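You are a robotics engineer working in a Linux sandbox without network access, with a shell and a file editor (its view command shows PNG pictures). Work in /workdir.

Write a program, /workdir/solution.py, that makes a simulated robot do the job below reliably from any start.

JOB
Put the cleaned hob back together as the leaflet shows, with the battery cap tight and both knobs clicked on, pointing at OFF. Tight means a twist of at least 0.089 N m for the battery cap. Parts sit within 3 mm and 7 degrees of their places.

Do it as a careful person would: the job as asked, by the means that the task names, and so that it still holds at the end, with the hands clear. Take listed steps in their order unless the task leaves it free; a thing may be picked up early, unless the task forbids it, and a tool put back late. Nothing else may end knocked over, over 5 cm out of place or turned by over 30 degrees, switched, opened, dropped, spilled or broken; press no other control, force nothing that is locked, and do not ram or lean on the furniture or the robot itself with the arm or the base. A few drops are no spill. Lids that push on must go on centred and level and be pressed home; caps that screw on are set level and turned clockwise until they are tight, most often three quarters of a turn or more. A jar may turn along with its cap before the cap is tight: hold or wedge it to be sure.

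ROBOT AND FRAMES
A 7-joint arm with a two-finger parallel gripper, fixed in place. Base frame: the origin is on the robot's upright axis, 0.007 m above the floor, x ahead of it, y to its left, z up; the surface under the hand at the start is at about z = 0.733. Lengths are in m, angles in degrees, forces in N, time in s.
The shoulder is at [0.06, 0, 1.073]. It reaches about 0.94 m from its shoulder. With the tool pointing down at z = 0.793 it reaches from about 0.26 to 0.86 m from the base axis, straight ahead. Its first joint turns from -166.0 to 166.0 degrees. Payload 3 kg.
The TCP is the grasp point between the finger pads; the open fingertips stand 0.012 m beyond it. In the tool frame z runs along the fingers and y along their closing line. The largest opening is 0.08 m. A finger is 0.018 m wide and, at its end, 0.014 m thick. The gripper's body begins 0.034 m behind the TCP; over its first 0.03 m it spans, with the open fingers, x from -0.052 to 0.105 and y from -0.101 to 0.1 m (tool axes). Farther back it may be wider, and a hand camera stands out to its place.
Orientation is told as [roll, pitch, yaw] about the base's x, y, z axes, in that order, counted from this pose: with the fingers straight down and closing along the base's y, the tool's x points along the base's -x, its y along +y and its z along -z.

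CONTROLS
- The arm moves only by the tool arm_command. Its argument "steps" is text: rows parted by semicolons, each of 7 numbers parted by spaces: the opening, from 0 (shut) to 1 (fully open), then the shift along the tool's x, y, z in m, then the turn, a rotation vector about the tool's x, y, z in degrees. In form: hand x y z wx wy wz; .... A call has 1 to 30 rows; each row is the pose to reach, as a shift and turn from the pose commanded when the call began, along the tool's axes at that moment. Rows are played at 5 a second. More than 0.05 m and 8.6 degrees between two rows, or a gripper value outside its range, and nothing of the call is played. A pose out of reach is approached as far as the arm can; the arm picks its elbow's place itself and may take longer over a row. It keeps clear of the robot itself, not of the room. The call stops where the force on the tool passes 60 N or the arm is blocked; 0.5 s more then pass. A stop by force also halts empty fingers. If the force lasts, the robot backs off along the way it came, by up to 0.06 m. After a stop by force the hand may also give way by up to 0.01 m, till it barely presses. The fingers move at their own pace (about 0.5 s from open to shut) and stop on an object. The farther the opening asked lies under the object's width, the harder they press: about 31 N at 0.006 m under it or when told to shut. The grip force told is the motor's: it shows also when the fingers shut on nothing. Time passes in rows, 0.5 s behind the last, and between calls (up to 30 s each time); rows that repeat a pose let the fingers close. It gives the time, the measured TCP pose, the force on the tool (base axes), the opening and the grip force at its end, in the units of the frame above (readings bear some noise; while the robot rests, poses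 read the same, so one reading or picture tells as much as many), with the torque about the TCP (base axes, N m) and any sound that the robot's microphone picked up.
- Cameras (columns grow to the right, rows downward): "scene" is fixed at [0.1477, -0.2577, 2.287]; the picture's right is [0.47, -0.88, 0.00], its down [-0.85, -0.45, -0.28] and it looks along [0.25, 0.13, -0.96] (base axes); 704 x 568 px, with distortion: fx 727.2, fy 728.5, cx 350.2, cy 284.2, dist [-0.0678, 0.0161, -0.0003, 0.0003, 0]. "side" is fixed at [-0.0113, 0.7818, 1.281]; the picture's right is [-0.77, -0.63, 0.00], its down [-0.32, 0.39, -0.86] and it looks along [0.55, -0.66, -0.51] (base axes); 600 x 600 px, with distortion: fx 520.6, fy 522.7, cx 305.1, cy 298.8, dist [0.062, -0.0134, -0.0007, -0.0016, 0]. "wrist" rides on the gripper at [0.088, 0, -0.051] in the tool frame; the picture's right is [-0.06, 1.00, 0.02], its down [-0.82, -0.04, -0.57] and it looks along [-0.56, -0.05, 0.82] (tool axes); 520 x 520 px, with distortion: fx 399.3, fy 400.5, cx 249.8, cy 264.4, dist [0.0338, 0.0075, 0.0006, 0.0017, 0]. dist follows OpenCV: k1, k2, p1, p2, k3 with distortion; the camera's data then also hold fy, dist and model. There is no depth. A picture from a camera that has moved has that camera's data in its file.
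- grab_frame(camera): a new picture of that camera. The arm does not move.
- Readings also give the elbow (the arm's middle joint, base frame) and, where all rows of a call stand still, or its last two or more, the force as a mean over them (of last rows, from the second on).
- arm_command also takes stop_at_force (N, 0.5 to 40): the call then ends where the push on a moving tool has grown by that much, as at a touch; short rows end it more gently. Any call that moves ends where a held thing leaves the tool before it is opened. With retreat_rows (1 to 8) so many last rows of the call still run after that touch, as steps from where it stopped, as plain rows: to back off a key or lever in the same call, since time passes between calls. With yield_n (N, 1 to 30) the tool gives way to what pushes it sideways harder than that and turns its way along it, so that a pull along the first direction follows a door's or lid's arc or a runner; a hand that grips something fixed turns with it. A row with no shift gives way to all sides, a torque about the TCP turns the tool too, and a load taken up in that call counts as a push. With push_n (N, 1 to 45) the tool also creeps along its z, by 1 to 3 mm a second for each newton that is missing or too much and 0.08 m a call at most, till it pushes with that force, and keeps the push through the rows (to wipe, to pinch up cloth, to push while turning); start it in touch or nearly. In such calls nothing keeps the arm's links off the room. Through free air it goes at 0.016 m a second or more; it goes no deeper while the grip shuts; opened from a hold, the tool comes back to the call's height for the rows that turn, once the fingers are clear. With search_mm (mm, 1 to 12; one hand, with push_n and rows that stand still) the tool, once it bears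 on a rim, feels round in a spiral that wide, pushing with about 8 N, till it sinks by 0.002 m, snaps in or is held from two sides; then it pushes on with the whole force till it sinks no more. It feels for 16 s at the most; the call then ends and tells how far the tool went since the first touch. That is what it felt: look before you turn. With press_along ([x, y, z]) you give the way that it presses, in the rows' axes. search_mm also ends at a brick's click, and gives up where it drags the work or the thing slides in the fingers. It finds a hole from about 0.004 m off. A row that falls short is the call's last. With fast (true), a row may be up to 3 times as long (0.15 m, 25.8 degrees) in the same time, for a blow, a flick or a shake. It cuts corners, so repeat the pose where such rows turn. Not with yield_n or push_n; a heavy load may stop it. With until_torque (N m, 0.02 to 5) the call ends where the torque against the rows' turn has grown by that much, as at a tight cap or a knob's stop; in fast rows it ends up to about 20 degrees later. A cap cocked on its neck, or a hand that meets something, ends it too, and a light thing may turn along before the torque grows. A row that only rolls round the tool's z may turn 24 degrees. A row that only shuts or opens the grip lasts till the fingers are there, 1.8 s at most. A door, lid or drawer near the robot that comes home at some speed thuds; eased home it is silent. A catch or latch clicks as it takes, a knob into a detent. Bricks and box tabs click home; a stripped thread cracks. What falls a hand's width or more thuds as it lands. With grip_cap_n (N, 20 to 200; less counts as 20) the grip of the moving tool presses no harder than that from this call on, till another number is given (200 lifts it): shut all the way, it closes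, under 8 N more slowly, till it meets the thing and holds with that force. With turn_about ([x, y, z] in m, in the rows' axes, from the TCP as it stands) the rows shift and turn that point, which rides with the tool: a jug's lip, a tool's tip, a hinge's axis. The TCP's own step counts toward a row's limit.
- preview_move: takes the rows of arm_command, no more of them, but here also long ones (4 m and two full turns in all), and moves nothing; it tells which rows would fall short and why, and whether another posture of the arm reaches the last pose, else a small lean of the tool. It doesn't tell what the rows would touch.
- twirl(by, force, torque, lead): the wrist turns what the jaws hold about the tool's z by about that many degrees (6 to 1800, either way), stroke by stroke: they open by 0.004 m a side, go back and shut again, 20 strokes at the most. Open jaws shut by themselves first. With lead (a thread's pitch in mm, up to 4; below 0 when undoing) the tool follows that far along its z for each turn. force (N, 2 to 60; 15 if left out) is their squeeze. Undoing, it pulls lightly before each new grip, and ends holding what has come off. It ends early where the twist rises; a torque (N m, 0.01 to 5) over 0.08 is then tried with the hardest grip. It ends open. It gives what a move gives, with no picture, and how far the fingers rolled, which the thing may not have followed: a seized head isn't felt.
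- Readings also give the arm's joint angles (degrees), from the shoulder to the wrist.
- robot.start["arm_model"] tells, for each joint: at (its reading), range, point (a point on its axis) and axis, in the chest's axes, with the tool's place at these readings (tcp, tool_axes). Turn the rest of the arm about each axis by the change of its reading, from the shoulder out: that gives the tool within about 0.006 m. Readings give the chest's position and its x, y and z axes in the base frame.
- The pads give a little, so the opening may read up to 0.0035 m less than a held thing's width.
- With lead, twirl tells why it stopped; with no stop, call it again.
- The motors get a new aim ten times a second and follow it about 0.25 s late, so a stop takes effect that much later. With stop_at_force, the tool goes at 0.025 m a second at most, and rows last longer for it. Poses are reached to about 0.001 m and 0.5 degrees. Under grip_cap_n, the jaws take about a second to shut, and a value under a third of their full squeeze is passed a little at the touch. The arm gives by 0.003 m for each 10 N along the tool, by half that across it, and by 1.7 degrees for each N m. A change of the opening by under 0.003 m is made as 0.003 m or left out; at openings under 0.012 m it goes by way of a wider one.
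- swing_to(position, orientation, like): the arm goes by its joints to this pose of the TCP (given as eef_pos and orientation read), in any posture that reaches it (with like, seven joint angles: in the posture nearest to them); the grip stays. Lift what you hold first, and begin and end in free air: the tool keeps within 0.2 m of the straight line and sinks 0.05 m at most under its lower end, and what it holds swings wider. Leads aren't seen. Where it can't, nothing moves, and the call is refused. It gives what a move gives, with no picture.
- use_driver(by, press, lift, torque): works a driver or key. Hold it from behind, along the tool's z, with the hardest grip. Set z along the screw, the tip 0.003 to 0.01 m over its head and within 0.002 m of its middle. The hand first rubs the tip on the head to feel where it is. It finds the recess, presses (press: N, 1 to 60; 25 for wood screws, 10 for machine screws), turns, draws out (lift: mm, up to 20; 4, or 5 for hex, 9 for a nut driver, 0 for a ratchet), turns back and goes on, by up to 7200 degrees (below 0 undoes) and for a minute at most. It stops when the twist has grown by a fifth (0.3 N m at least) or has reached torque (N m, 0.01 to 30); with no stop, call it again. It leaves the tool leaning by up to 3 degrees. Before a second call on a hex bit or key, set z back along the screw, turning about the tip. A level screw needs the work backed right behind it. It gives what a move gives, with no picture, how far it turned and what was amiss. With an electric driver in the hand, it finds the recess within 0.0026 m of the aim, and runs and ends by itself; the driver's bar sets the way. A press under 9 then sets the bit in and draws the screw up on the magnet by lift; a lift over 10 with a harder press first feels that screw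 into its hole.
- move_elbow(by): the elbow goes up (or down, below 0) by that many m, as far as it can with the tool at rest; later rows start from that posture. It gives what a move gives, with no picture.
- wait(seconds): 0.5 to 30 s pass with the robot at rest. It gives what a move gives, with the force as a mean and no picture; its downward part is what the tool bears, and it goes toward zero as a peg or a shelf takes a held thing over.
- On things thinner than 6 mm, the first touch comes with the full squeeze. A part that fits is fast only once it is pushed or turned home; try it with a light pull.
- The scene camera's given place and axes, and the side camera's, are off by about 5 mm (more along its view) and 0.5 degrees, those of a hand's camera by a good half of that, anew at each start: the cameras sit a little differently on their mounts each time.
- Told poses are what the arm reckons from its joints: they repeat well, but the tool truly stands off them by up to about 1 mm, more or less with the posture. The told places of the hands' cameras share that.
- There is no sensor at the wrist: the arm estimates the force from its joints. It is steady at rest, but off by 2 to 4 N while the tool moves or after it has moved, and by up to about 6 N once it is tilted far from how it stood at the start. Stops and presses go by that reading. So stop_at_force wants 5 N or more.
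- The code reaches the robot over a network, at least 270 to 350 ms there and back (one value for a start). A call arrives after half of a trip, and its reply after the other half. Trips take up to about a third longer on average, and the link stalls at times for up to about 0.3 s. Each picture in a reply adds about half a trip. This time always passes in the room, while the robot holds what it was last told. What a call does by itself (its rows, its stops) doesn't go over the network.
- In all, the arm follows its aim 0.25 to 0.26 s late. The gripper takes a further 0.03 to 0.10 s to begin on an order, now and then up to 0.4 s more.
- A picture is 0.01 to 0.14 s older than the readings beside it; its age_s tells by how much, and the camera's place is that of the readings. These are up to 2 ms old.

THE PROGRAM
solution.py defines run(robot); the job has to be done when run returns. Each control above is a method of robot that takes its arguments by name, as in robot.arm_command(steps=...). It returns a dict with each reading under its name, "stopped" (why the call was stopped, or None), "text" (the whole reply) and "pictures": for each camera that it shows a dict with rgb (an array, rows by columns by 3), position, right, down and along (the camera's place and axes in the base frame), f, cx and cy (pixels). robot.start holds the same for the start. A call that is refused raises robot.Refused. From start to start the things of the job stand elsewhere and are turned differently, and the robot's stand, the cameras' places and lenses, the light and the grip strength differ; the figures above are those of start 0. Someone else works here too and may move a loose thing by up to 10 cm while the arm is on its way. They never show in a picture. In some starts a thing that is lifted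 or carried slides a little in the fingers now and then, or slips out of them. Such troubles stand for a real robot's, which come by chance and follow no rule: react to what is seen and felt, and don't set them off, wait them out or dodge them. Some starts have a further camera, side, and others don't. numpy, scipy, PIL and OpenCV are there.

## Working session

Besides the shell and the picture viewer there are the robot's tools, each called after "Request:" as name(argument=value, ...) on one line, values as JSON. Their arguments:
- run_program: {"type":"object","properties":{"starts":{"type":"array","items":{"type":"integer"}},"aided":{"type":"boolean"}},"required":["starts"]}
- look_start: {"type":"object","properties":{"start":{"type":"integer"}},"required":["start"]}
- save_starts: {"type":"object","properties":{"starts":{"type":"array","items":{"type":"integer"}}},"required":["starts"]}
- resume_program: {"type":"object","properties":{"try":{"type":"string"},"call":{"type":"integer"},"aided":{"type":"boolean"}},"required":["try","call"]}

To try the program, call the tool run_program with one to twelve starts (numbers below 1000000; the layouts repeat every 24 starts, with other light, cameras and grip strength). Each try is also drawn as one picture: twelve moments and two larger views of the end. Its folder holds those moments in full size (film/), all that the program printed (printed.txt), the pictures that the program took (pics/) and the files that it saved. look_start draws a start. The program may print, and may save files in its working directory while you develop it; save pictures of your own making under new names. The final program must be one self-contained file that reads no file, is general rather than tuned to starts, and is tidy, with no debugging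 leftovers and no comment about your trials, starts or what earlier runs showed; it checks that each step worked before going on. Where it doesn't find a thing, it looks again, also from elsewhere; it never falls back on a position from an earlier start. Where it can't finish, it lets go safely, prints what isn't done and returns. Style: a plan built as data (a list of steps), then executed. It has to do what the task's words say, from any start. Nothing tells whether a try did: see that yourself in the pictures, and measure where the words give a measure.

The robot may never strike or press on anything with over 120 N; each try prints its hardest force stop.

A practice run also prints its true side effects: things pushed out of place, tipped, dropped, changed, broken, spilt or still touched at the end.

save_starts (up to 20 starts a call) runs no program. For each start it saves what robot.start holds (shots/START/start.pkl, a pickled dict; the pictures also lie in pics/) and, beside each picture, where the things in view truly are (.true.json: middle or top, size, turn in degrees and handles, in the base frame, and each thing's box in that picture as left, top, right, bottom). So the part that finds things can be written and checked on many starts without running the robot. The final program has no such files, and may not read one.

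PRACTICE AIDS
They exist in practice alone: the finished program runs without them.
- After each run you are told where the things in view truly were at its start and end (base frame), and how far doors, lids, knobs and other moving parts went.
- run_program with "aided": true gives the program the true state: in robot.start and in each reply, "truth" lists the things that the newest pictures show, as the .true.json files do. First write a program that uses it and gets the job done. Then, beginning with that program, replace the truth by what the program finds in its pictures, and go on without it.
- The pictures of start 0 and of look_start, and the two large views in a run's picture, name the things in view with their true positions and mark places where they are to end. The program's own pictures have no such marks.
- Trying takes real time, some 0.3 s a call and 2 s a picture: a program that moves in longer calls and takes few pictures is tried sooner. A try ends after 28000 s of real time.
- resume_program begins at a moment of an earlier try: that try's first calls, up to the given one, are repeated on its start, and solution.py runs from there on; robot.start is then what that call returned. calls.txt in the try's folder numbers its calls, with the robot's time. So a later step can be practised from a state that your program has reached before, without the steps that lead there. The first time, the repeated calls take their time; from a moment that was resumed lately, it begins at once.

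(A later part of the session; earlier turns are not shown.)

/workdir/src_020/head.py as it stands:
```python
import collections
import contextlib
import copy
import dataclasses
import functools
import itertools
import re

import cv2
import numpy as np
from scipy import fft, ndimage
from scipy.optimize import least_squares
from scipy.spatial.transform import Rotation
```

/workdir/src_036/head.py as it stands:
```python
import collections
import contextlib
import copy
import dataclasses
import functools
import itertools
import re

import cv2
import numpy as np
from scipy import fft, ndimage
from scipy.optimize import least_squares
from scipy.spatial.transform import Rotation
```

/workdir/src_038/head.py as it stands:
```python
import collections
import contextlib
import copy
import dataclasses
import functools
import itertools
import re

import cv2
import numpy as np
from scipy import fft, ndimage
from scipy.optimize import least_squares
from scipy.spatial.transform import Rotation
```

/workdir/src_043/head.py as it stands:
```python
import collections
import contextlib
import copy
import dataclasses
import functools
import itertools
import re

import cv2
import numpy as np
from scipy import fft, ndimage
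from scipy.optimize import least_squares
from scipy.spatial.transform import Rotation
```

```bash
cd /workdir && ls && wc -l src/*.py && cat build.sh && diff -r src_043 src | head -200
```

```text
bat.pkl
build.sh
ca.sh
crop.py
dev.py
drops.py
e.py
ed.py
held.py
hobfit.pkl
lastpics.py
lg.sh
m1.py
m2.py
m3.py
mont.py
off.py
pics
runs
shots
show.py
solution.py
src
src_018
src_020
src_036
src_038
src_043
start0
t.py
t10.py
t11.py
t12.py
t13.py
t14.py
t15.py
t16.py
t17.py
t18.py
t19.py
t2.py
t20.py
t21.py
t22.py
t23.py
t24.py
t25.py
t26.py
t27.py
t28.py
t29.py
t3.py
t30.py
t4.py
t5.py
t6.py
t7.py
t8.py
t9.py
tab.py
tab2.py
tries.py
v
   170 src/arm.py
    25 src/arm0.py
    25 src/base0.py
   317 src/collect.py
    68 src/dbg.py
   169 src/find.py
   162 src/fit.py
   258 src/geo.py
    14 src/head.py
    15 src/hobmodel.py
   508 src/job.py
   203 src/parts.py
    19 src/res.py
   124 src/room.py
   281 src/scene.py
    23 src/x1.py
    39 src/x2.py
    22 src/x3.py
    19 src/x4.py
  2461 total
#!/bin/bash
cd /workdir
python3 - "$@" <<'PY'
import sys
names=['geo','arm','hobmodel','parts','fit','find','room','scene','job']+sys.argv[1:]
open('solution.py','w').write(open('src/head.py').read().rstrip()+'\n\n'+'\n\n\n'.join(open(f'src/{n}.py').read().strip('\n') for n in names)+'\n')
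PY
python3 -c "import solution" && wc -l solution.py
diff -r src_043/dbg.py src/dbg.py
57c57
<     _log('  askew', len(views), centre * 1e3, r and (r.pose.p * 1e3, round(r.pose.tilt), round(r.support, 2))); return r
---
>     _log('  askew', len(views), r and (r.pose.p * 1e3, round(r.pose.tilt), round(r.support, 2))); return r
diff -r src_043/find.py src/find.py
5c5
<     seen = []
---
>     seen, places = [], pose(points * scale)
7,9c7,8
<         pixels = view.project(pose(points * scale))
<         shown = view.shows(pixels) & ~hidden(solids, pose.inverse()(view.pose.p) / scale, points, far=0.998)
<         seen.extend(view.colours(pixels)[shown])
---
>         shown = view.sees(places, scale) & ~hidden(solids, pose.inverse()(view.pose.p) / scale, points, far=0.998)
>         seen.extend(view.colours(view.project(places))[shown])
138,139c137,138
< def find_askew(views, kind, centre, heights, scale, white, taken, rests):
<     """The best fit of a part that rests anyhow near a point, but not at one of the taken places."""
---
> def find_askew(views, kind, candidates, scale, white, taken, rests):
>     """The best fit of a part that rests near one of the candidate poses, but not at one of the taken places."""
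150c149
<         for pose in askew_candidates(views, kind, centre, heights, scale):
---
>         for pose in candidates:
167c166
<             if found.support > 0.6 and rests(found.pose):
---
>             if found.support > 0.6 and found.points > 100 and rests(found.pose):
diff -r src_043/fit.py src/fit.py
15,18c15
<     shown = view.shows(pixels)
<     for solids, place in view.screens:
<         local = place.inverse()
<         shown &= ~hidden(solids, local(view.pose.p) / scale, (local @ pose)(points * scale) / scale, far=0.987)
---
>     shown = view.sees(pose(points * scale), scale)
diff -r src_043/geo.py src/geo.py
218a219,226
>     def sees(self, points, scale):
>         """Which points show in the picture, with no screen before them."""
>         seen = self.shows(self.project(points))
>         for solids, place in self.screens:
>             local = place.inverse()
>             seen &= ~hidden(solids, local(self.pose.p) / scale, local(points) / scale, far=0.987)
>         return seen
> 
diff -r src_043/job.py src/job.py
103c103,104
<         tips = hold.taking(self.scene.scale)
---
>         scale = self.scene.scale
>         tips = hold.taking(scale)
105c106,107
<         tool = Pose(pose(hold.tips * self.scene.scale * UP) - 0.01 * UP, facing(yaw, pitch)) @ lowest_tip.inverse()
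---
>         spot = pose(hold.tips * scale * UP) + turn("z", yaw) @ [*hold.at, -10] * scale
>         tool = Pose(spot, facing(yaw, pitch)) @ lowest_tip.inverse()
144c146
<         for by, pitch in itertools.product(range(0, 360, 15), (0, 15, 30, 40, 50)):
---
>         for by, pitch, back in itertools.product(range(0, 360, 15), (0, 15, 25, 32, 40, 50), (0, 4, 7, 10)):
146c148,149
<             hold = Hold(width, kind.height / 2, 4, slop=width, cost=abs(wrap(by, 180)) / 3 + 0.3 * pitch)
---
>             hold = Hold(width, kind.height / 2, 4, at=(-back, 0), slop=width,
>                         cost=abs(wrap(by, 180)) / 3 + 0.3 * pitch + 0.7 * back ** 2)
diff -r src_043/scene.py src/scene.py
165,166c165,167
<         centre = np.r_[near[:2], self.plate]
<         found = views and find_askew(views, kind, centre, heights, self.scale, self.white, taken, rests)
---
>         candidates = askew_candidates(views, kind, np.r_[near[:2], self.plate], heights, self.scale) if views else []
>         views = [view.past([([BODY], self.hob)]) for view in views]
>         found = find_askew(views, kind, candidates, self.scale, self.white, taken, rests)
```

```bash
cd /workdir && cat t30.py && cat t19.py
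```

```text
from t19 import *
r,s,f=state('044_start216',9); s.berths=[(a.pose.p+b.pose.p)/2 for a,b in itertools.combinations_with_replacement(scene_of(r).parts,2)]
s.parts=[p for p in s.parts if p.kind is not BATTERY and not (p.kind is SUPPORT)]
P=Pose(*pickle.load(open('bat.pkl','rb')))
rng=np.random.default_rng(0)
cases=[P]+[s.hob@Pose(np.array(c)*s.scale,turn('yz',[90,a]))@Pose(-BATTERY.middle*s.scale) for c,a in (((227,-40,-63),90),((-227,40,-63),90),((60,152,-63),0),((-100,152,-63),180),((0,-152,-63),0),((235,30,-63),70))]
for p in cases:
    part=Part(BATTERY,p); s.parts.append(part); t=time.time(); w=f.choose_snatch(part,s.clearing()[0]); s.parts.remove(part)
    print((s.hob.inverse()(p.p)/s.scale).round(),round(w.cost),w.hold and (w.hold.at,round(w.hold.width),round(180-(p@w.grasp).tilt)),round(time.time()-t))
from dev import *
import sys
def state(name,done):
    r=Run(name); s=scene_of(r); f=Fitter.__new__(Fitter); f.scene=s; f.misses=[]
    for step in PLAN[:done]:
        if step.action=='seat':
            seat=Pose(np.array([*step.at,step.height])*s.scale)
            part=min(s.loose(step.kind),key=lambda p:apart(p.pose.p,(s.hob@seat).p)); part.seat,part.pose=seat,s.hob@seat
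    return r,s,f
if __name__=='__main__':
  for name in sys.argv[1:]:
    r,s,f=state(name,14)
    part=s.loose(KNOB)[0]; t=time.time()
    spares=[(25, level(np.array(place) * s.scale, yaw)) for place in SPARE_PLACES for yaw in range(0,360,45)]
    w=f.choose(part,KNOB.makeshifts,spares,f.choose(part,KNOB.holds,spares))
    print(name,part.pose.p,part.pose.yaw,azimuth(part.pose.p),apart(part.pose.p,SHOULDER),s.table,w.cost)
    if w.hold:
        a=part.pose@w.onset
        print('  ',w.hold,twist(a),180-a.tilt,slack(a),time.time()-t)
```

```bash
cd /workdir && sed -n 1,260p src/job.py
```

```text
# ---------------------------------------------------------------- handling the parts

ATTEMPTS = 16
PITCHES = sorted(range(50, -31, -5), key=abs)
HOVER = 0.09
SHUT = 0.0008
TOUCH = 7
NUDGES = [(0, 0), (0, 0), (1.2, 0), (-1.2, 0), (0, 1.2), (0, -1.2), (2.2, 0), (-2.2, 0)]
TIGHT = 0.2
STROKE, TWIST_HOLD = 80, Hold(30, 5, spare=3.5)
HARDEST_PUSH = 48
PADS = Pose((0, 0, 0.008))

Way = collections.namedtuple("Way", "cost hold onset grasp place", defaults=[None] * 4)
NO_WAY = Way(1000)


class Grip:
    """A part in the fingers; held is its pose in the tool frame."""

    def __init__(self, part, hold, tool, scale):
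        self.part, self.kind, self.hold, self.scale = part, part.kind, hold, scale
        self.entry = self.kind.entry * scale + 0.003
        self.held = tool.inverse() @ part.pose
        self.upright = self.held.R[:, 2]
        self.held = self.swivelled(turn("x", self.kind.droop * np.sign(self.held.p[1])))

    def swivelled(self, by):
        return PADS @ Pose(R=by) @ PADS.inverse() @ self.held

    def holding(self, opening):
        return opening > SHUT and abs(opening / self.scale - self.hold.width) < self.hold.slop

    def hull(self):
        return self.held(self.kind.hull * self.scale)

    def follow(self, view):
        """Corrects held by a view; a slide or a tilt is believed only where it fits clearly better."""
        kind = self.kind
        if kind.droop:
            guesses = [(0, [4, 1, 4, 4, 6], 45)]
        else:
            guesses = [(0, [0.5, 0.7, 0.5], 0), (0.1, [4, 0.7, 4], 45), (0.2, [4, 0.7, 4, 0, 8], 45)]
        fits = [(doubt, best_fit([view], kind.layers, self.held, self.scale, *how)) for doubt, *how in guesses]
        _, found = max(fits, key=lambda pair: pair[1].support - pair[0])
        if found.support > 0.45:
            self.held = found.pose

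    def tool_for(self, place):
        """The tool pose that has the part rest at a place, where its sag is taken up."""
        sag = Rotation.align_vectors(self.upright, self.held.R[:, 2])[0].as_matrix()
        return place @ (self.swivelled(sag) if self.kind.droop else self.held).inverse()


class Fitter:
    """Carries out the steps of the plan."""

    def __init__(self, robot, plan):
        self.arm, self.plan = Arm(robot), plan
        self.scene = Scene(self.arm, [step.kind for step in plan if step.action == "seat"])
        self.grip = None
        self.misses = []
        self.attempts = collections.Counter()
        self.done = {}      # the steps that were seen to have worked, each with its part

    def undone(self):
        """The steps that haven't worked yet, or whose parts have been lost since."""
        return [step for step in self.plan if step not in self.done or self.done[step] not in [None, *self.scene.parts]]

    def go(self, *goals, **options):
        if not self.arm.move(*goals, **options):
            raise Setback(f"the arm stopped: {self.arm.reading['stopped'] or 'out of reach'}")

    def doubt(self, tool):
        """A cost for a tool pose like one with which the part in question has failed to get to its place."""
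        return 30 * sum(np.trace(tool.R.T @ miss.R) > 2.8 and apart(tool.p, miss.p) < 0.03 for miss in self.misses)

    def choose(self, part, holds, places, best=NO_WAY):
        """The easiest way to take a part to one of the places: (extra cost, pose in the hob's frame)."""
        scene, kind, room = self.scene, part.kind, self.scene.room(part)
        for pitch, hold in itertools.product(PITCHES, holds):
            base = hold.cost + 0.6 * abs(pitch) + 100 * (abs(pitch) < hold.pitch)
            if base >= best.cost or not hold.fits(scene.scale) or pitch < -10 - part.pose.tilt:
                continue
            taking, leaving, arrivals = hold.taking(scene.scale), hold.leaving(scene.scale), {}
            for yaw in hold.yaws:
                onset, grasp = hold.onset(scene.scale, yaw, pitch), hold.tool(scene.scale, yaw, pitch)
                tool = part.pose @ onset
                slant = abs(tool.R[2, 1] - onset.R[2, 1])
                cost = base + 100 * slant + room.cost(tool, taking) + self.doubt(tool)
                for (extra, place), turned in itertools.product(places, range(0, 360, kind.period or 15)):
                    if cost + extra < best.cost:
                        key, turned_place = (place, (yaw + turned) % 360), place @ level((0, 0, 0), turned)
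                        if key not in arrivals:
                            arrival = scene.hob @ turned_place @ grasp
                            arrivals[key] = room.cost(arrival, leaving) + self.doubt(arrival)
                        if cost + extra + arrivals[key] < best.cost:
                            best = Way(cost + extra + arrivals[key], hold, onset, grasp, turned_place)
        return best

    def astride(self, room, hold, pose, yaw, pitch):
        """The tool pose that pinches a fallen part, as deep as the ground allows, and its cost."""
        scale = self.scene.scale
        tips = hold.taking(scale)
        lowest_tip = Pose((-0.009 * np.clip(pitch / 40, -1, 1), 0, 0.012))
        spot = pose(hold.tips * scale * UP) + turn("z", yaw) @ [*hold.at, -10] * scale
        tool = Pose(spot, facing(yaw, pitch)) @ lowest_tip.inverse()
        tool = tool.shifted(np.clip(room.overlap(tool(tips), 0) + 0.001, 0, 0.008) * UP)
        return tool, room.cost(tool, tips) + hold.cost + self.doubt(tool)

    def choose_righting(self, part):
        """The easiest way to stand a fallen part up, or to turn it halfway there.

        It ends at the plate's edge, which the camera can dip past.
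        """
        scene, kind, tilt, best = self.scene, part.kind, part.pose.tilt, NO_WAY
        room, hold = scene.room(part), kind.waist_hold
        tips = hold.leaving(scene.scale)
        for pitch, by in itertools.product((50, 40, 30, 15, 0, -15), range(0, 360, 20 if tilt > 170 else 180)):
            yaw = heading(part.pose.R[:, 2]) + by
            tool, cost = self.astride(room, hold, part.pose, yaw, pitch)
            if cost >= best.cost or not hold.fits(scene.scale):
                continue
            grasp, toward_top = part.pose.inverse() @ tool, yaw if tilt > 170 else yaw - by
            for (rank, lean), spare, turned in itertools.product(enumerate(kind.leans), SPARE_PLACES, range(0, 360, 15)):
                axes = turn("zyz", [-toward_top, lean - tilt, turned]) @ part.pose.R
                place = Pose(np.array(spare) * scene.scale, axes) @ Pose(-kind.middle * scene.scale)
                dip = 180 - (place @ grasp).tilt
                total = cost + 10 * rank + 0.6 * dip + 80 * (lean >= 90)
                if total >= best.cost or dip > 61 or lean > tilt - 20:
                    continue
                lowest = min(place(kind.edges * scene.scale)[:, 2].min(), (place @ grasp)(tips)[:, 2].min() - 0.0005)
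                place = place.shifted(-lowest * UP)
                arrival = scene.hob @ place @ grasp
                total += room.cost(arrival, tips) + self.doubt(arrival)
                if total < best.cost:
                    best = Way(total, hold, grasp, grasp, place)
        return best

    def choose_snatch(self, part, spot):
        """The easiest way to take a fallen part anyhow, and to lay it at a spot so that it can be stood up there."""
        scene, kind, room = self.scene, part.kind, self.scene.room(part)
        edges, lie = (kind.edges - kind.middle) @ part.pose.R.T, heading(part.pose.R[:, 2])
        laid = Pose(spot - edges[:, 2].min() * scene.scale * UP, part.pose.R) @ Pose(-kind.middle * scene.scale)
        pinches = []
        for by, pitch, back in itertools.product(range(0, 360, 15), (0, 15, 25, 32, 40, 50), (0, 4, 7, 10)):
            width = 2 * np.abs(edges @ turn("z", lie + by)[:, 1]).max()
            hold = Hold(width, kind.height / 2, 4, at=(-back, 0), slop=width,
                        cost=abs(wrap(by, 180)) / 3 + 0.3 * pitch + 0.7 * back ** 2)
            if hold.fits(scene.scale):
                pinches.append((*self.astride(room, hold, part.pose, lie + by, pitch), hold))
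        ways = [NO_WAY]
        for (tool, cost, hold), by in itertools.product(sorted(pinches, key=lambda pinch: pinch[1])[:4], range(0, 360, 15)):
            place, grasp = swung(laid, spot, by), part.pose.inverse() @ tool
            total = cost + room.cost(place @ grasp, PADS([[0, 0, 0]])) + self.astride(room, kind.waist_hold, place, lie + by, 50)[1] / 2
            ways.append(Way(total, hold, grasp, grasp, scene.hob.inverse() @ place))
        return min(ways, key=lambda way: way.cost)

    def pinch(self, part, way):
        """Looks closely at a part, lowers the fingers around it and shuts them."""
        arm, scene, kind, hold, onset = self.arm, self.scene, part.kind, way.hold, way.onset
        if way is NO_WAY:
            scene.lose(part, part.pose.p)
            raise Setback(f"the hand can't get at the {kind.name}")
        askew = np.array([0, 0, 1.5, 2, 2, 0]) * (part.pose.tilt > 0.1)
        tool, views = part.pose @ onset, []
        self.misses.append(tool)
        tips = tool(np.vstack(fingers(FULL_GAP)))[:, 2].min()
        clear = (part.pose(kind.hull * scene.scale)[:, 2].max() - tips + 0.008) * UP

        def look_closely(spread, search=0):
            views.append(scene.look())
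            if not scene.measure(part, views, spread + askew, search):
                scene.lose(part, part.pose.p)
                raise Setback(f"the {kind.name} is no longer where it was")
            return part.pose @ onset

        if not scene.approach(tool.shifted(HOVER * UP)):
            raise Setback(f"the hand didn't get over the {kind.name}")
        if apart(tool.p, look_closely([5, 5, 0, 0, 0, 4], search=20).p) > 0.006:
            raise Setback(f"the {kind.name} has shifted")
        scene.confirm(scene.neighbours(part), views)
        arm.grip(hold.gap(scene.scale))
        self.go((part.pose @ onset).shifted(clear + 0.012 * UP), step=0.01, stop_at_force=TOUCH + 2)
        tool = look_closely([2, 2, 0.7, 0, 0, 3])
        self.go(tool.shifted(clear), step=0.005)
        arm.move(tool, step=0.002, stop_at_force=TOUCH)
        if arm.pose.p[2] - tool.p[2] > 0.0015:
            raise Setback(f"the fingers met something beside the {kind.name}")
        grip = Grip(part, hold, arm.pose @ onset.inverse() @ way.grasp, scene.scale)
        if not grip.holding(arm.grip(0)):
            arm.grip(hold.gap(scene.scale))
            raise Setback(f"the fingers missed the {kind.name}")
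        return grip

    def let_go(self, hold):
        arm, self.grip = self.arm, None
        arm.grip(max(hold.gap(self.scene.scale, 3), 0.014))
        over = arm.aim.shifted(HOVER * UP)
        arm.move(arm.aim.shifted(0.025 * UP), step=0.006)
        arm.move(over)

    def feel_grip(self):
        if not self.grip.holding(self.arm.opening):
            raise Setback(f"the {self.grip.kind.name} has slipped out of the fingers")

    def check_grip(self):
        """Looks at how the part lies in the fingers; gives the view of what lies around it."""
        self.feel_grip()
        grip, view = self.grip, self.scene.look()
        grip.follow(self.scene.from_tool(view))
        return view.past([(grip.kind.solids, self.arm.pose @ grip.held)])

    def bring_over(self, place):
        """Carries the part to over a place in the base frame."""
        arm, grip = self.arm, self.grip
        over = grip.tool_for(place).shifted((grip.entry + 0.035) * UP)
        self.go(*self.scene.room(grip.part).route(arm.aim, over, arm.opening, grip.hull()), step=0.03)

    def lower(self, place, feel=False):
        """Lowers the part till it touches; tells whether it got to a place in the base frame."""
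        arm, grip = self.arm, self.grip
        goal = grip.tool_for(place)
        sag = (goal @ grip.held).p - place.p
        self.go(goal.shifted([-sag[0], -sag[1], grip.entry]), step=0.01)
        step, touch = (0.002, TOUCH + 4) if grip.kind.droop else (0.001, TOUCH)
        arm.move(goal, step=step, stop_at_force=touch)
        if feel and arm.pose.p[2] - goal.p[2] > 0.004:
            arm.play([arm.aim] * 3, push_n=8, search_mm=3)
            arm.aim = arm.pose
        return arm.pose.p[2] - goal.p[2] < 0.0028 + grip.kind.sink * grip.scale / 2

    def fetch(self, part, way):
        """Takes a part and carries it to over the way's place."""
        self.grip = self.pinch(part, way)
        place = self.scene.hob @ way.place
        self.misses.append(place @ way.grasp)
        self.arm.sounds.clear()
        self.go(self.arm.aim.shifted(0.02 * UP), step=0.007)
        self.feel_grip()
        self.bring_over(place)

    def carry(self, part, way):
        """Takes a part to the way's place and feels it into its seat."""
        arm, scene = self.arm, self.scene
        self.fetch(part, way)
        over = arm.aim
        for count, nudge in enumerate(NUDGES):
            scene.track_hob([self.check_grip()])
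            place = (scene.hob @ way.place).shifted(turn("z", over.yaw) @ [*nudge, 0] / 1000)
            if self.lower(place, feel=part.kind.snug and count > 1):
                return self.let_go(way.hold)
            self.go(arm.aim.at_height(over.p[2]), step=0.01)
        raise Setback(f"the {part.kind.name} doesn't go into its seat")

    def set_down(self, resting=False):
        """Sets whatever is held down beneath the hand, and looks how the part lies."""
        arm, grip = self.arm, self.grip
        if arm.opening > SHUT and not resting:
            arm.move(arm.aim.at_height(self.scene.table), step=0.002, stop_at_force=TOUCH)
```

```bash
cd /workdir && cat src/room.py && sed -n 1,110p src/parts.py
```

```text
# ---------------------------------------------------------------- keeping clear

TABLE_AREA = (-0.2, -0.95), (1.15, 1.0)
MARGIN_COSTS = {0: 1000, 2: 40, 4: 20, 8: 8, 14: 3}
HAND_SKIN = skin(HAND, 0.008)
FOREARM_SKIN = skin([box((-0.15, 0.04), (-0.11, 0.11), (-0.06, -0.06))], 0.012)


def raised_points(views, floor):
    """Points on whatever stands over the floor: where the views agree on a pattern at one height."""
    grid = Grid(*TABLE_AREA, 0.0025)
    best, sharp, heights = np.zeros((3, *grid.shape), np.float32)
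    for z in floor + np.arange(0, 0.3, 0.004):
        total = np.zeros((*grid.shape, 3), np.float32)
        own, count = np.zeros((2, *grid.shape), np.float32)
        for view in views:
            window, image, shown = grid.picture(view, z)
            logs = np.log(image + 12)
            pattern = logs - cv2.blur(logs, (5, 5))
            shown = cv2.erode(shown.astype(np.uint8), np.ones((7, 7)))
            pattern *= (shown / np.sqrt(cv2.blur(squared(pattern), (7, 7)) + 0.06 ** 2))[..., None]
            total[window] += pattern
            own[window] += squared(pattern)
            count[window] += shown
        agreement = (squared(total) - own) / (np.maximum(count * (count - 1), 6) + 1)
        wide = cv2.blur(agreement, (7, 7))
        better = wide > best
        best[better], sharp[better], heights[better] = wide[better], cv2.blur(agreement, (3, 3))[better], z
    keep = (best > 0.35) & (sharp > 0.55) & (heights > floor + 0.02)
    keep &= ndimage.uniform_filter(keep.astype(float), 25) > 0.09
    return np.c_[grid.xy[keep], heights[keep]]


def leaflet_points(points, floor):
    """The board that leans back from the robot, made whole, since its blank margins show no pattern."""
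    points = points[squared(points[:, :2] - SHOULDER[:2]) < 0.96 ** 2]
    if len(points) < 300:
        return points
    a, b, c = np.random.default_rng(0).choice(points, (3, 4000))
    normals = unit(np.cross(b - a, c - a))
    leaning = (np.abs(np.abs(normals[:, 2]) - 0.5) < 0.2) & ((a * normals)[:, :2].sum(1) * normals[:, 2] < 0)
    on = points[max((np.abs((points - p) @ n) < 0.005 for p, n in zip(a[leaning], normals[leaning])),
                    key=np.count_nonzero, default=[])]
    if len(on) < 300:
        return points
    for _ in range(3):
        middle = on.mean(0)
        normal = np.linalg.svd(on - middle, full_matrices=False)[2][2]
        along = unit(np.cross(UP, normal))
        on = on[np.argsort(on @ along)]
        stretch = np.cumsum(np.diff(on @ along, prepend=-9) > 0.012)
        on = on[stretch == np.bincount(stretch).argmax()]
    rise = np.cross(normal, along)
    left, right = (on[[0, -1]] - middle) @ along
    board = box(np.arange(left - 0.006, right + 0.006, 0.0014), np.arange(0, 0.3, 0.002) + floor - middle[2], (0,))
    return middle + board @ np.array([along, rise / rise[2], normal])


class Room:
    """The heights of all that stands on the table, for keeping the arm clear of it."""

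    grid = Grid(*TABLE_AREA, 0.002)

    def __init__(self, heights):
        self.widened = {}
        for margin in MARGIN_COSTS:
            disc = cv2.getStructuringElement(cv2.MORPH_ELLIPSE, (margin + 1,) * 2)
            self.widened[margin] = cv2.dilate(heights, disc)

    @classmethod
    def stamp(cls, heights, solids, pose, scale, radius):
        """Raises the heights to the tops of the solids."""
        rows, columns = cls.grid.index(pose.p + np.array([[-1], [1]]) * (radius * scale + 0.004))
        window = np.s_[rows[0]:rows[1], columns[0]:columns[1]]
        xy = cls.grid.xy[window].reshape(-1, 2)
        feet = level(pose.p, pose.yaw).inverse()(np.c_[xy, np.full(len(xy), pose.p[2])]) / scale
        for solid in solids:
            under = hidden([solid], 1e5 * UP, feet).reshape(heights[window].shape)
            heights[window] = np.maximum(heights[window], under * (pose.p[2] + solid.z[1] * scale))

    def overlap(self, points, margin):
        """How far the points would have to rise to pass all things at a margin in mm."""
        return (self.widened[margin][self.grid.index(points)] - points[:, 2]).max()

    @staticmethod
    def body(tool):
        end = wrist(tool)
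        dip = max(heading([apart(end, SHOULDER), SHOULDER[2] - end[2]]), 0)
        return np.vstack([tool(HAND_SKIN), Pose(end, turn("yz", [dip, azimuth(end)]))(FOREARM_SKIN)])

    def cost(self, tool, finger_skin):
        """How awkward a tool pose is: 1000 or more where it can't be taken."""
        off_middle = abs(twist(tool) - TWIST_MIDDLE)
        if slack(tool) < 0 or off_middle > TWIST_RANGE:
            return 1000
        tips, body = tool(finger_skin), self.body(tool)
        cost = off_middle / 100 + 60 * max(1 - slack(tool) / 0.015, 0) ** 2 + 150 * cramped(tool)
        for margin, weight in MARGIN_COSTS.items():
            cost += weight * sum([self.overlap(tips, margin) > 0, self.overlap(body, margin) > -margin / 1000])
        return cost

    def route(self, start, goal, gap, load=None):
        """Poses that lead up, over and down to the goal. A load (points in the tool frame) is kept over bare ground."""
        carried = np.vstack(fingers(gap) + ([] if load is None else [load]))
        ends = np.array([[azimuth(t.p), apart(t.p, SHOULDER), t.p[2], *unfold(t)[3:]] for t in (start, goal)])
        detours = [np.minimum(ends, [np.inf, limit, *[np.inf] * 4]) for limit in (1.0, 0.72, 0.62, 0.5)]
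        if load is not None:
            for radius, first, last in itertools.product(np.arange(0.3, 0.73, 0.06), (0, 0.3), (0.5, 0.8, 1)):
                detours.append(ends[0] + np.outer([first, last], ends[1] - ends[0]))
                detours[-1][:, 1] = radius
        routes = []
        for detour in detours:
            stops = [ends[0], *detour, ends[1]]
            way = [row for a, b in zip(stops, stops[1:]) for row in np.linspace(
                a, b, int(np.ceil((np.abs(b - a) / [2.5, 0.02, 1, 5, 5, 6]).max())) + 1)[1:]]
            poses = [start] + [fold(np.r_[around(*row[:3]), row[3:]]) for row in way]
            height = 0.015 + max(t.p[2] + self.overlap(np.vstack([t(carried), self.body(t)]), 14) for t in poses)
            poses = [t.at_height(max(height, t.p[2])) for t in poses]
            short = min(slack(start), slack(goal), 0.01) - min(map(slack, poses))
            cost = height + 100 * max(short, 0) + 0.001 * len(poses) + 0.01 * sum(map(cramped, poses))
            if load is not None:
                cost += 0.005 * sum(np.ptp(self.widened[4][self.grid.index(t(load))]) > 0.008 for t in poses)
            routes.append((cost, poses + [goal]))
        return min(routes, key=lambda route: route[0])[1]
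# ---------------------------------------------------------------- the parts, in mm at full size

# Ranges of log red/green and log blue/green against the hob's white, and of log brightness against the ground.
PAINTS = {"black": ((-0.15, -0.17, -9), (0.15, 0.13, -0.3)), "grey": ((-0.08, -0.1, -0.4), (0.08, 0.1, 9)),
          "white": ((-0.16, -0.08, -0.15), (0.08, 0.2, 9)), "blue": ((-9, 0.08, -9), (0.06, 9, 0.2)),
          "brass": ((0.04, -9, -1.2), (0.45, -0.33, 9)), "green": ((-9, -0.6, -9), (0.04, -0.13, 0.3)),
          "red": ((0.55, -0.7, -9), (9, 9, 9))}
ALL_ROUND, SQUARELY = range(0, 360, 5), range(0, 360, 90)
TOPPLING = (0, 25, 50, 72)


@dataclasses.dataclass(eq=False)
class Hold:
    """A way to pinch a part."""
    width: float
    tips: float             # the fingertips' height over the part's underside
    spare: float = 5        # room beside each open finger
    at: tuple = (0, 0)      # the pinch's offset from the part's axis, across and along the closing line
    yaws: tuple = ALL_ROUND
    roll: float = 0
    pitch: float = 10       # the least lean of the hand; a pad that lies along a round wall may cling to it
    skew: tuple = (0, 0)    # yaw and roll by which the fingers come in askew; the part turns to them as they shut
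    slop: float = 4.5       # by how much the shut fingers may be off the width
    cost: float = 0

    def fits(self, scale):
        return self.width * scale < FULL_GAP - 0.0045

    def gap(self, scale, spare=None):
        return min(self.width * scale + (spare or self.spare) / 500, FULL_GAP)

    def taking(self, scale):
        """Points on the fingers, wherever they are while they shut."""
        return skin(fingers(self.gap(scale)) + fingers(self.width * scale) * (not any(self.skew)), 0.003)

    def leaving(self, scale):
        """Points on the fingers once they have let go."""
        return skin(fingers(self.gap(scale, 3)), 0.003)

    def tool(self, scale, yaw, pitch):
        """The tool's pose in the part's frame."""
        sin, cos = np.sin(np.radians(pitch)), np.cos(np.radians(pitch))
        over_tips = np.array([max(0.012 * sin - 0.009 * cos, 0), 0, 0.012 * cos + 0.009 * abs(sin)])
        place = np.array([*self.at, self.tips]) * scale + turn("x", self.roll) @ over_tips
        return Pose(turn("z", yaw) @ place, facing(yaw, pitch, self.roll))

    def onset(self, scale, yaw, pitch):
        """The tool's pose in the part's frame before the fingers shut."""
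        return dataclasses.replace(self, roll=self.roll + self.skew[1]).tool(scale, yaw + self.skew[0], pitch)


@dataclasses.dataclass(eq=False)
class Kind:
    """One kind of part. Its origin is the middle of its underside."""
    name: str
    radius: float
    layers: list            # groups of solids that stand out from each other in a picture; the body is first
    rims: list              # round edges seen from above: (radius, height)
    paints: list            # (colour, points on the surface); the main one is first
    holds: list
    entry: float            # how high over its seat it can first meet something
    makeshifts: tuple = ()  # holds that serve only to fetch it from an awkward place
    mark: tuple = None      # what shows its turn: (points, how light they are)
    boss: Tube = None       # what stands out from one of its faces, and so shows which way up it is
    period: int = 0         # the turn after which it looks the same; 0 if it is round
    droop: float = 0        # how far it sags in the pinch, in degrees
    sink: float = 0         # how far it slides into its seat by itself, where the fingers can't follow
    nests: bool = False     # whether its seat is in the part beneath
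    snug: bool = False      # whether its seat may have to be felt for
    waist: float = 0        # the height at which it is pinched when it has fallen over
    leans: tuple = ()       # the tilts at which it may then be let go, best first; from 90 on it stays lying

    @property
    def solids(self):
        return [solid for layer in self.layers for solid in layer]

    @property
    def colour(self):
        return self.paints[0][0] if self.paints else None

    @property
    def height(self):
        return max(solid.z[1] for solid in self.solids)

    @property
    def hull(self):
        return circles(self.radius, 0, self.height)

    @property
    def waist_hold(self):
        return Hold(2 * self.radius, self.waist, 6)

    @property
    def plain_layers(self):
        return self.layers[:1] if self.mark else self.layers

    def edges(self):
        return np.vstack([points for solid in self.layers[0] for points, _ in solid.edges(UP)])

    @property
    def middle(self):
        return self.height / 2 * UP

    def flipped(self, pose, scale):
        """The pose upside down, with much the same outline."""
        return pose @ Pose(sum(self.solids[0].z) * scale * UP, turn("y", 180))

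    def attitudes(self):
        """Axes in which it may come to rest after a fall, so close together that its outline differs little."""
```

```bash
cd /workdir && sed -n 260,510p src/job.py
```

```text
            arm.move(arm.aim.at_height(self.scene.table), step=0.002, stop_at_force=TOUCH)
        beneath = (arm.pose @ grip.held).p
        self.let_go(grip.hold)
        self.scene.lose(grip.part, beneath)

    def put_back(self):
        """Returns the held part to where it came from; tells whether it rests there."""
        with contextlib.suppress(Setback):
            self.bring_over(self.grip.part.pose)
            self.check_grip()
            return self.lower(self.grip.part.pose)

    def recover(self):
        """After a setback: sets down what is still held, and frees the hand."""
        arm, grip = self.arm, self.grip
        if grip:
            held = grip.holding(arm.call("wait", seconds=1)["opening"])
            self.set_down(resting=held and not any(grip.hold.skew) and self.put_back())
        else:
            arm.grip(arm.opening + 0.008)
            arm.move(arm.aim.shifted(0.05 * UP), step=0.01)

    def make_room(self, part):
        """Moves a part to an open place, or else a loose neighbour of it; tells whether it could."""
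        scene = self.scene
        spot, space = scene.clearing()
        for other in sorted(scene.parts, key=lambda other: apart(other.pose.p, part.pose.p)):
            kind, radius = other.kind, other.kind.radius * scene.scale
            if other.seat or radius > space or apart(other.pose.p, part.pose.p) > radius + 0.12:
                continue
            places = [(0, scene.hob.inverse() @ level(spot, yaw)) for yaw in range(0, kind.period or 1, 45)]
            way = self.choose_snatch(other, spot) if other.fallen else self.choose(other, kind.holds, places)
            if way is not NO_WAY:
                self.fetch(other, way)
                self.set_down()
                return True
        return False

    def inspect(self, part, place):
        """Looks at a part from two sides; tells whether it sits at a place in the hob's frame."""
        arm, scene, kind = self.arm, self.scene, part.kind
        arm.grip(FULL_GAP)
        views = [scene.look()]
        part.pose = scene.hob @ place
        turns = [twist(arm.aim) + by for by in (-75, 75) if abs(twist(arm.aim) + by - TWIST_MIDDLE) < 130]
        side = max((scene.station(part.pose.p, facing(azimuth(part.pose.p) + turned), 0.17 + kind.radius / 1000)
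                    for turned in turns), key=slack)
        side = within_reach(side.at_height(max(side.p[2], scene.plate + 0.1)))
        arm.move(*scene.room().route(arm.aim, side, FULL_GAP))
        views.append(scene.look())
        scene.track_hob(views)
        part.pose = turned_to_mark(views, kind, part.pose, scene.scale) if kind is KNOB else part.pose
        if not scene.measure(part, views, [3, 3, 3, 4, 4, 4], search=20) or scene.overturned(part, views):
            scene.lose(part, part.pose.p)
            return False
        part.pose = scene.settled(part.pose) if place.p[2] == 0 and kind.small else part.pose
        return self.sits(part, place)

    def sits(self, part, place):
        kind, off = part.kind, (self.scene.hob @ place).inverse() @ part.pose
        seen = (kind.height - min(kind.height / 2, 10)) * self.scene.scale * UP
        shift = off(seen) - seen
        return (np.hypot(*shift[:2]) < 0.0023 and -0.0042 < shift[2] < 0.002 and off.tilt < 4.5
                and abs(wrap(off.yaw, kind.period or 1)) < 7 - 40 / kind.radius)

    def attempt(self, step):
        """Has one go at a step."""
        if self.attempts[step] == ATTEMPTS:
            raise Impasse(f"too many attempts to {step}")
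        try:
            if self.scene.hob_lost:
                self.scene.locate_hob()
            getattr(self, step.action)(step)
        except Setback as setback:
            print(f"Setback: {setback}.")
            with contextlib.suppress(Setback):
                self.recover()
        self.attempts[step] += 1

    def survey(self, step):
        self.scene.survey(shift=wrap(7 * self.attempts[step], 30))
        self.done[step] = None

    def review(self, step):
        """Looks whether the burners' parts, which only rest on each other, are still in place."""
        scene = self.scene
        views = scene.look_around(scene.hob.p)
        scene.track_hob(views)
        scene.confirm(scene.stack(LEFT_BURNER) + scene.stack(RIGHT_BURNER), views)
        self.done[step] = None

    def nearest(self, kind, seat):
        """The loose part that is nearest to a seat; it is looked for if none is known."""
        scene = self.scene
        for shift in (4, -9, 13):
            if not scene.loose(kind):
                scene.search_seat(kind, seat)
            if not scene.loose(kind):
                scene.search_all(kind, shift)
        if not scene.loose(kind):
            raise Impasse(f"the {kind.name} is nowhere in sight")
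        return min(scene.loose(kind), key=lambda part: apart(part.pose.p, seat.p))

    def choose_seating(self, part, seat):
        """The easiest way to take a part to its seat, or to a spare place on the plate where it can be gripped anew."""
        scene, kind = self.scene, part.kind
        if part.fallen:
            return self.choose_righting(part)
        astray = (scene.stack(seat.p / scene.scale)[-1].seat.p - seat.p) * [1, 1, 0] if kind.nests else 0
        places = [(0, seat.shifted(0.7 * astray + kind.sink * scene.scale * UP))]
        regrip = kind.small and (part.pose.p[2] < scene.plate - 0.02 or part.pose.tilt > 10)
        spares = [(25, level(np.array(place) * scene.scale, yaw)) for place in SPARE_PLACES
                  for yaw in range(0, kind.period or 1, 45) if regrip]
        return self.choose(part, kind.makeshifts, spares, self.choose(part, kind.holds, places + spares))

    def seat(self, step):
        """Takes a loose part one move nearer to its seat; the step is done once it is seen to sit there."""
        scene, kind, seat = self.scene, step.kind, step.place(self.scene.scale)
        part = self.nearest(kind, scene.hob @ seat)
        if self.sits(part, seat) or self.advance(part, seat):
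            found = scene.hob.inverse() @ part.pose
            part.seat = level(found.p, found.yaw).at_height(seat.p[2])
            self.misses.clear()
            self.done[step] = part

    def advance(self, part, seat):
        """Seats a part, or else stands it up, moves it to a spare place or makes room; tells whether it sits."""
        way = self.choose_seating(part, seat)
        if way is NO_WAY and self.make_room(part):
            return False
        self.carry(part, way)
        if part.fallen:
            self.scene.lose(part, (self.scene.hob @ way.place).p)
            return False
        if apart(way.place.p, seat.p) > 0.01:
            self.inspect(part, way.place)
            return False
        if not self.inspect(part, Pose(seat.p, way.place.R)):
            raise Setback(f"the {part.kind.name} doesn't sit right")
        return True

    def seated(self, step):
        """The part that the step before has seated."""
        return self.done[self.plan[self.plan.index(step) - 1]]

    def stroke(self, grip, start):
        """Turns the cap clockwise and goes back with open fingers; gives the twist that the cap bore."""
        arm, axis = self.arm, grip.part.pose.p
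        arm.grip(0)
        turning = [swung(start, axis, -by).shifted(-0.001 * UP) for by in np.linspace(0, STROKE, 27)]
        if not arm.play(turning, until_torque=1.5 * TIGHT):
            arm.play([swung(arm.aim, axis, -1.5)] * 2)
        if not grip.holding(arm.opening):
            raise Setback("the fingers have slid off the battery cap")
        held = arm.reading["moment"][2]
        arm.grip(grip.hold.gap(grip.scale))
        borne = held - arm.reading["moment"][2]
        self.go(start)
        return borne

    def tighten(self, step):
        """Turns the battery cap until it has borne a firm twist twice running."""
        part, home = self.seated(step), step.place(self.scene.scale)
        part.pose = level(part.pose.p)
        grasp = TWIST_HOLD.tool(self.scene.scale, azimuth(part.pose.p) + STROKE / 2, 25)
        grip = self.pinch(part, Way(0, TWIST_HOLD, grasp, grasp))
        twists = (self.stroke(grip, part.pose @ grasp) for _ in range(24))
        tight = any(min(pair) > TIGHT for pair in itertools.pairwise(twists))
        self.let_go(grip.hold)
        if not (self.inspect(part, home) and tight):
            raise Setback("the battery cap is not tight")
        self.done[step] = part

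    def clicked(self):
        """Whether the knob was last heard to snap on, rather than to pop off."""
        return [sound for sound in self.arm.sounds if sound in ("snap", "pop")][-1:] == ["snap"]

    def push(self, direction, done, farthest):
        """Pushes (-1) or pulls (1) a little harder call by call, giving way sideways, so the hob stays put."""
        arm = self.arm
        start, rest, push = arm.pose, arm.force, np.zeros(3)
        for _ in range(18):
            if done() or abs(push[2]) > HARDEST_PUSH or abs(arm.pose.p[2] - start.p[2]) > farthest:
                break
            arm.play([arm.aim.shifted([push[0] / 1e4, push[1] / 1e4, 0.0015 * direction])] * 2)
            push = arm.force - rest
        arm.move(arm.pose, step=0.003)

    def press(self, step):
        """Points a knob at OFF and pushes it until it clicks. One that sits fast but askew is pulled loose first."""
        arm, scene = self.arm, self.scene
        part, home = self.seated(step), step.place(scene.scale)
        part.pose = level(part.pose.p, part.pose.yaw)
        grip = self.pinch(part, self.choose(part, FIN_HOLDS, [(0, home)]))
        askew = wrap(part.pose.yaw - scene.hob.yaw)
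        if abs(askew) > (3 if self.clicked() else 1.5):
            aimed = Pose(arm.aim.p, turn("z", -askew) @ arm.aim.R)
            self.push(1, lambda: not self.clicked(), 0.003)
            if not self.clicked():
                arm.move(aimed.shifted(0.002 * UP), aimed, step=0.001, stop_at_force=TOUCH)
        self.push(-1, self.clicked, 0.008)
        self.let_go(grip.hold)
        if not (self.inspect(part, home) and self.clicked()):
            raise Setback("the knob has not clicked on pointing at OFF")
        self.done[step] = part


# ---------------------------------------------------------------- the plan

@dataclasses.dataclass(eq=False)
class Step:
    action: str
    kind: Kind = None
    at: tuple = None        # where on the hob, and how high over its plate, the part belongs
    height: float = 0

    def place(self, scale):
        return Pose(np.array([*self.at, self.height]) * scale)

    def __str__(self):
        return f"{self.action} the {self.kind.name if self.kind else 'work'}"


PLAN = [
    Step("survey"),
    Step("seat", WIDE_BOWL, LEFT_BURNER, 0), Step("seat", NARROW_BOWL, RIGHT_BURNER, 0),
    Step("seat", LARGE_HEAD, LEFT_BURNER, 5.5), Step("seat", SMALL_HEAD, RIGHT_BURNER, 5.5),
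    Step("seat", LARGE_RING, LEFT_BURNER, 20), Step("seat", SMALL_RING, RIGHT_BURNER, 20),
    Step("seat", LARGE_CAP, LEFT_BURNER, 25), Step("seat", SMALL_CAP, RIGHT_BURNER, 25),
    Step("seat", BATTERY, BATTERY_TUBE, -30),
    Step("seat", BATTERY_CAP, BATTERY_TUBE, 4.6), Step("tighten", BATTERY_CAP, BATTERY_TUBE, 1.7),
    Step("seat", KNOB, LEFT_SPINDLE, 3.3), Step("press", KNOB, LEFT_SPINDLE, 2),
    Step("seat", KNOB, RIGHT_SPINDLE, 3.3), Step("press", KNOB, RIGHT_SPINDLE, 2),
    Step("review"),
    Step("seat", SUPPORT, LEFT_BURNER, 0), Step("seat", SUPPORT, RIGHT_BURNER, 0),
    Step("review"),
]


def run(robot):
    fitter = Fitter(robot, PLAN)
    try:
        while fitter.undone():
            fitter.attempt(fitter.undone()[0])
        print("The hob is back together.")
    except Impasse as impasse:
        print(f"Stopping: {impasse}. Not done: {', '.join(map(str, fitter.undone()))}.")
    with contextlib.suppress(Setback):
        fitter.scene.rise()
```

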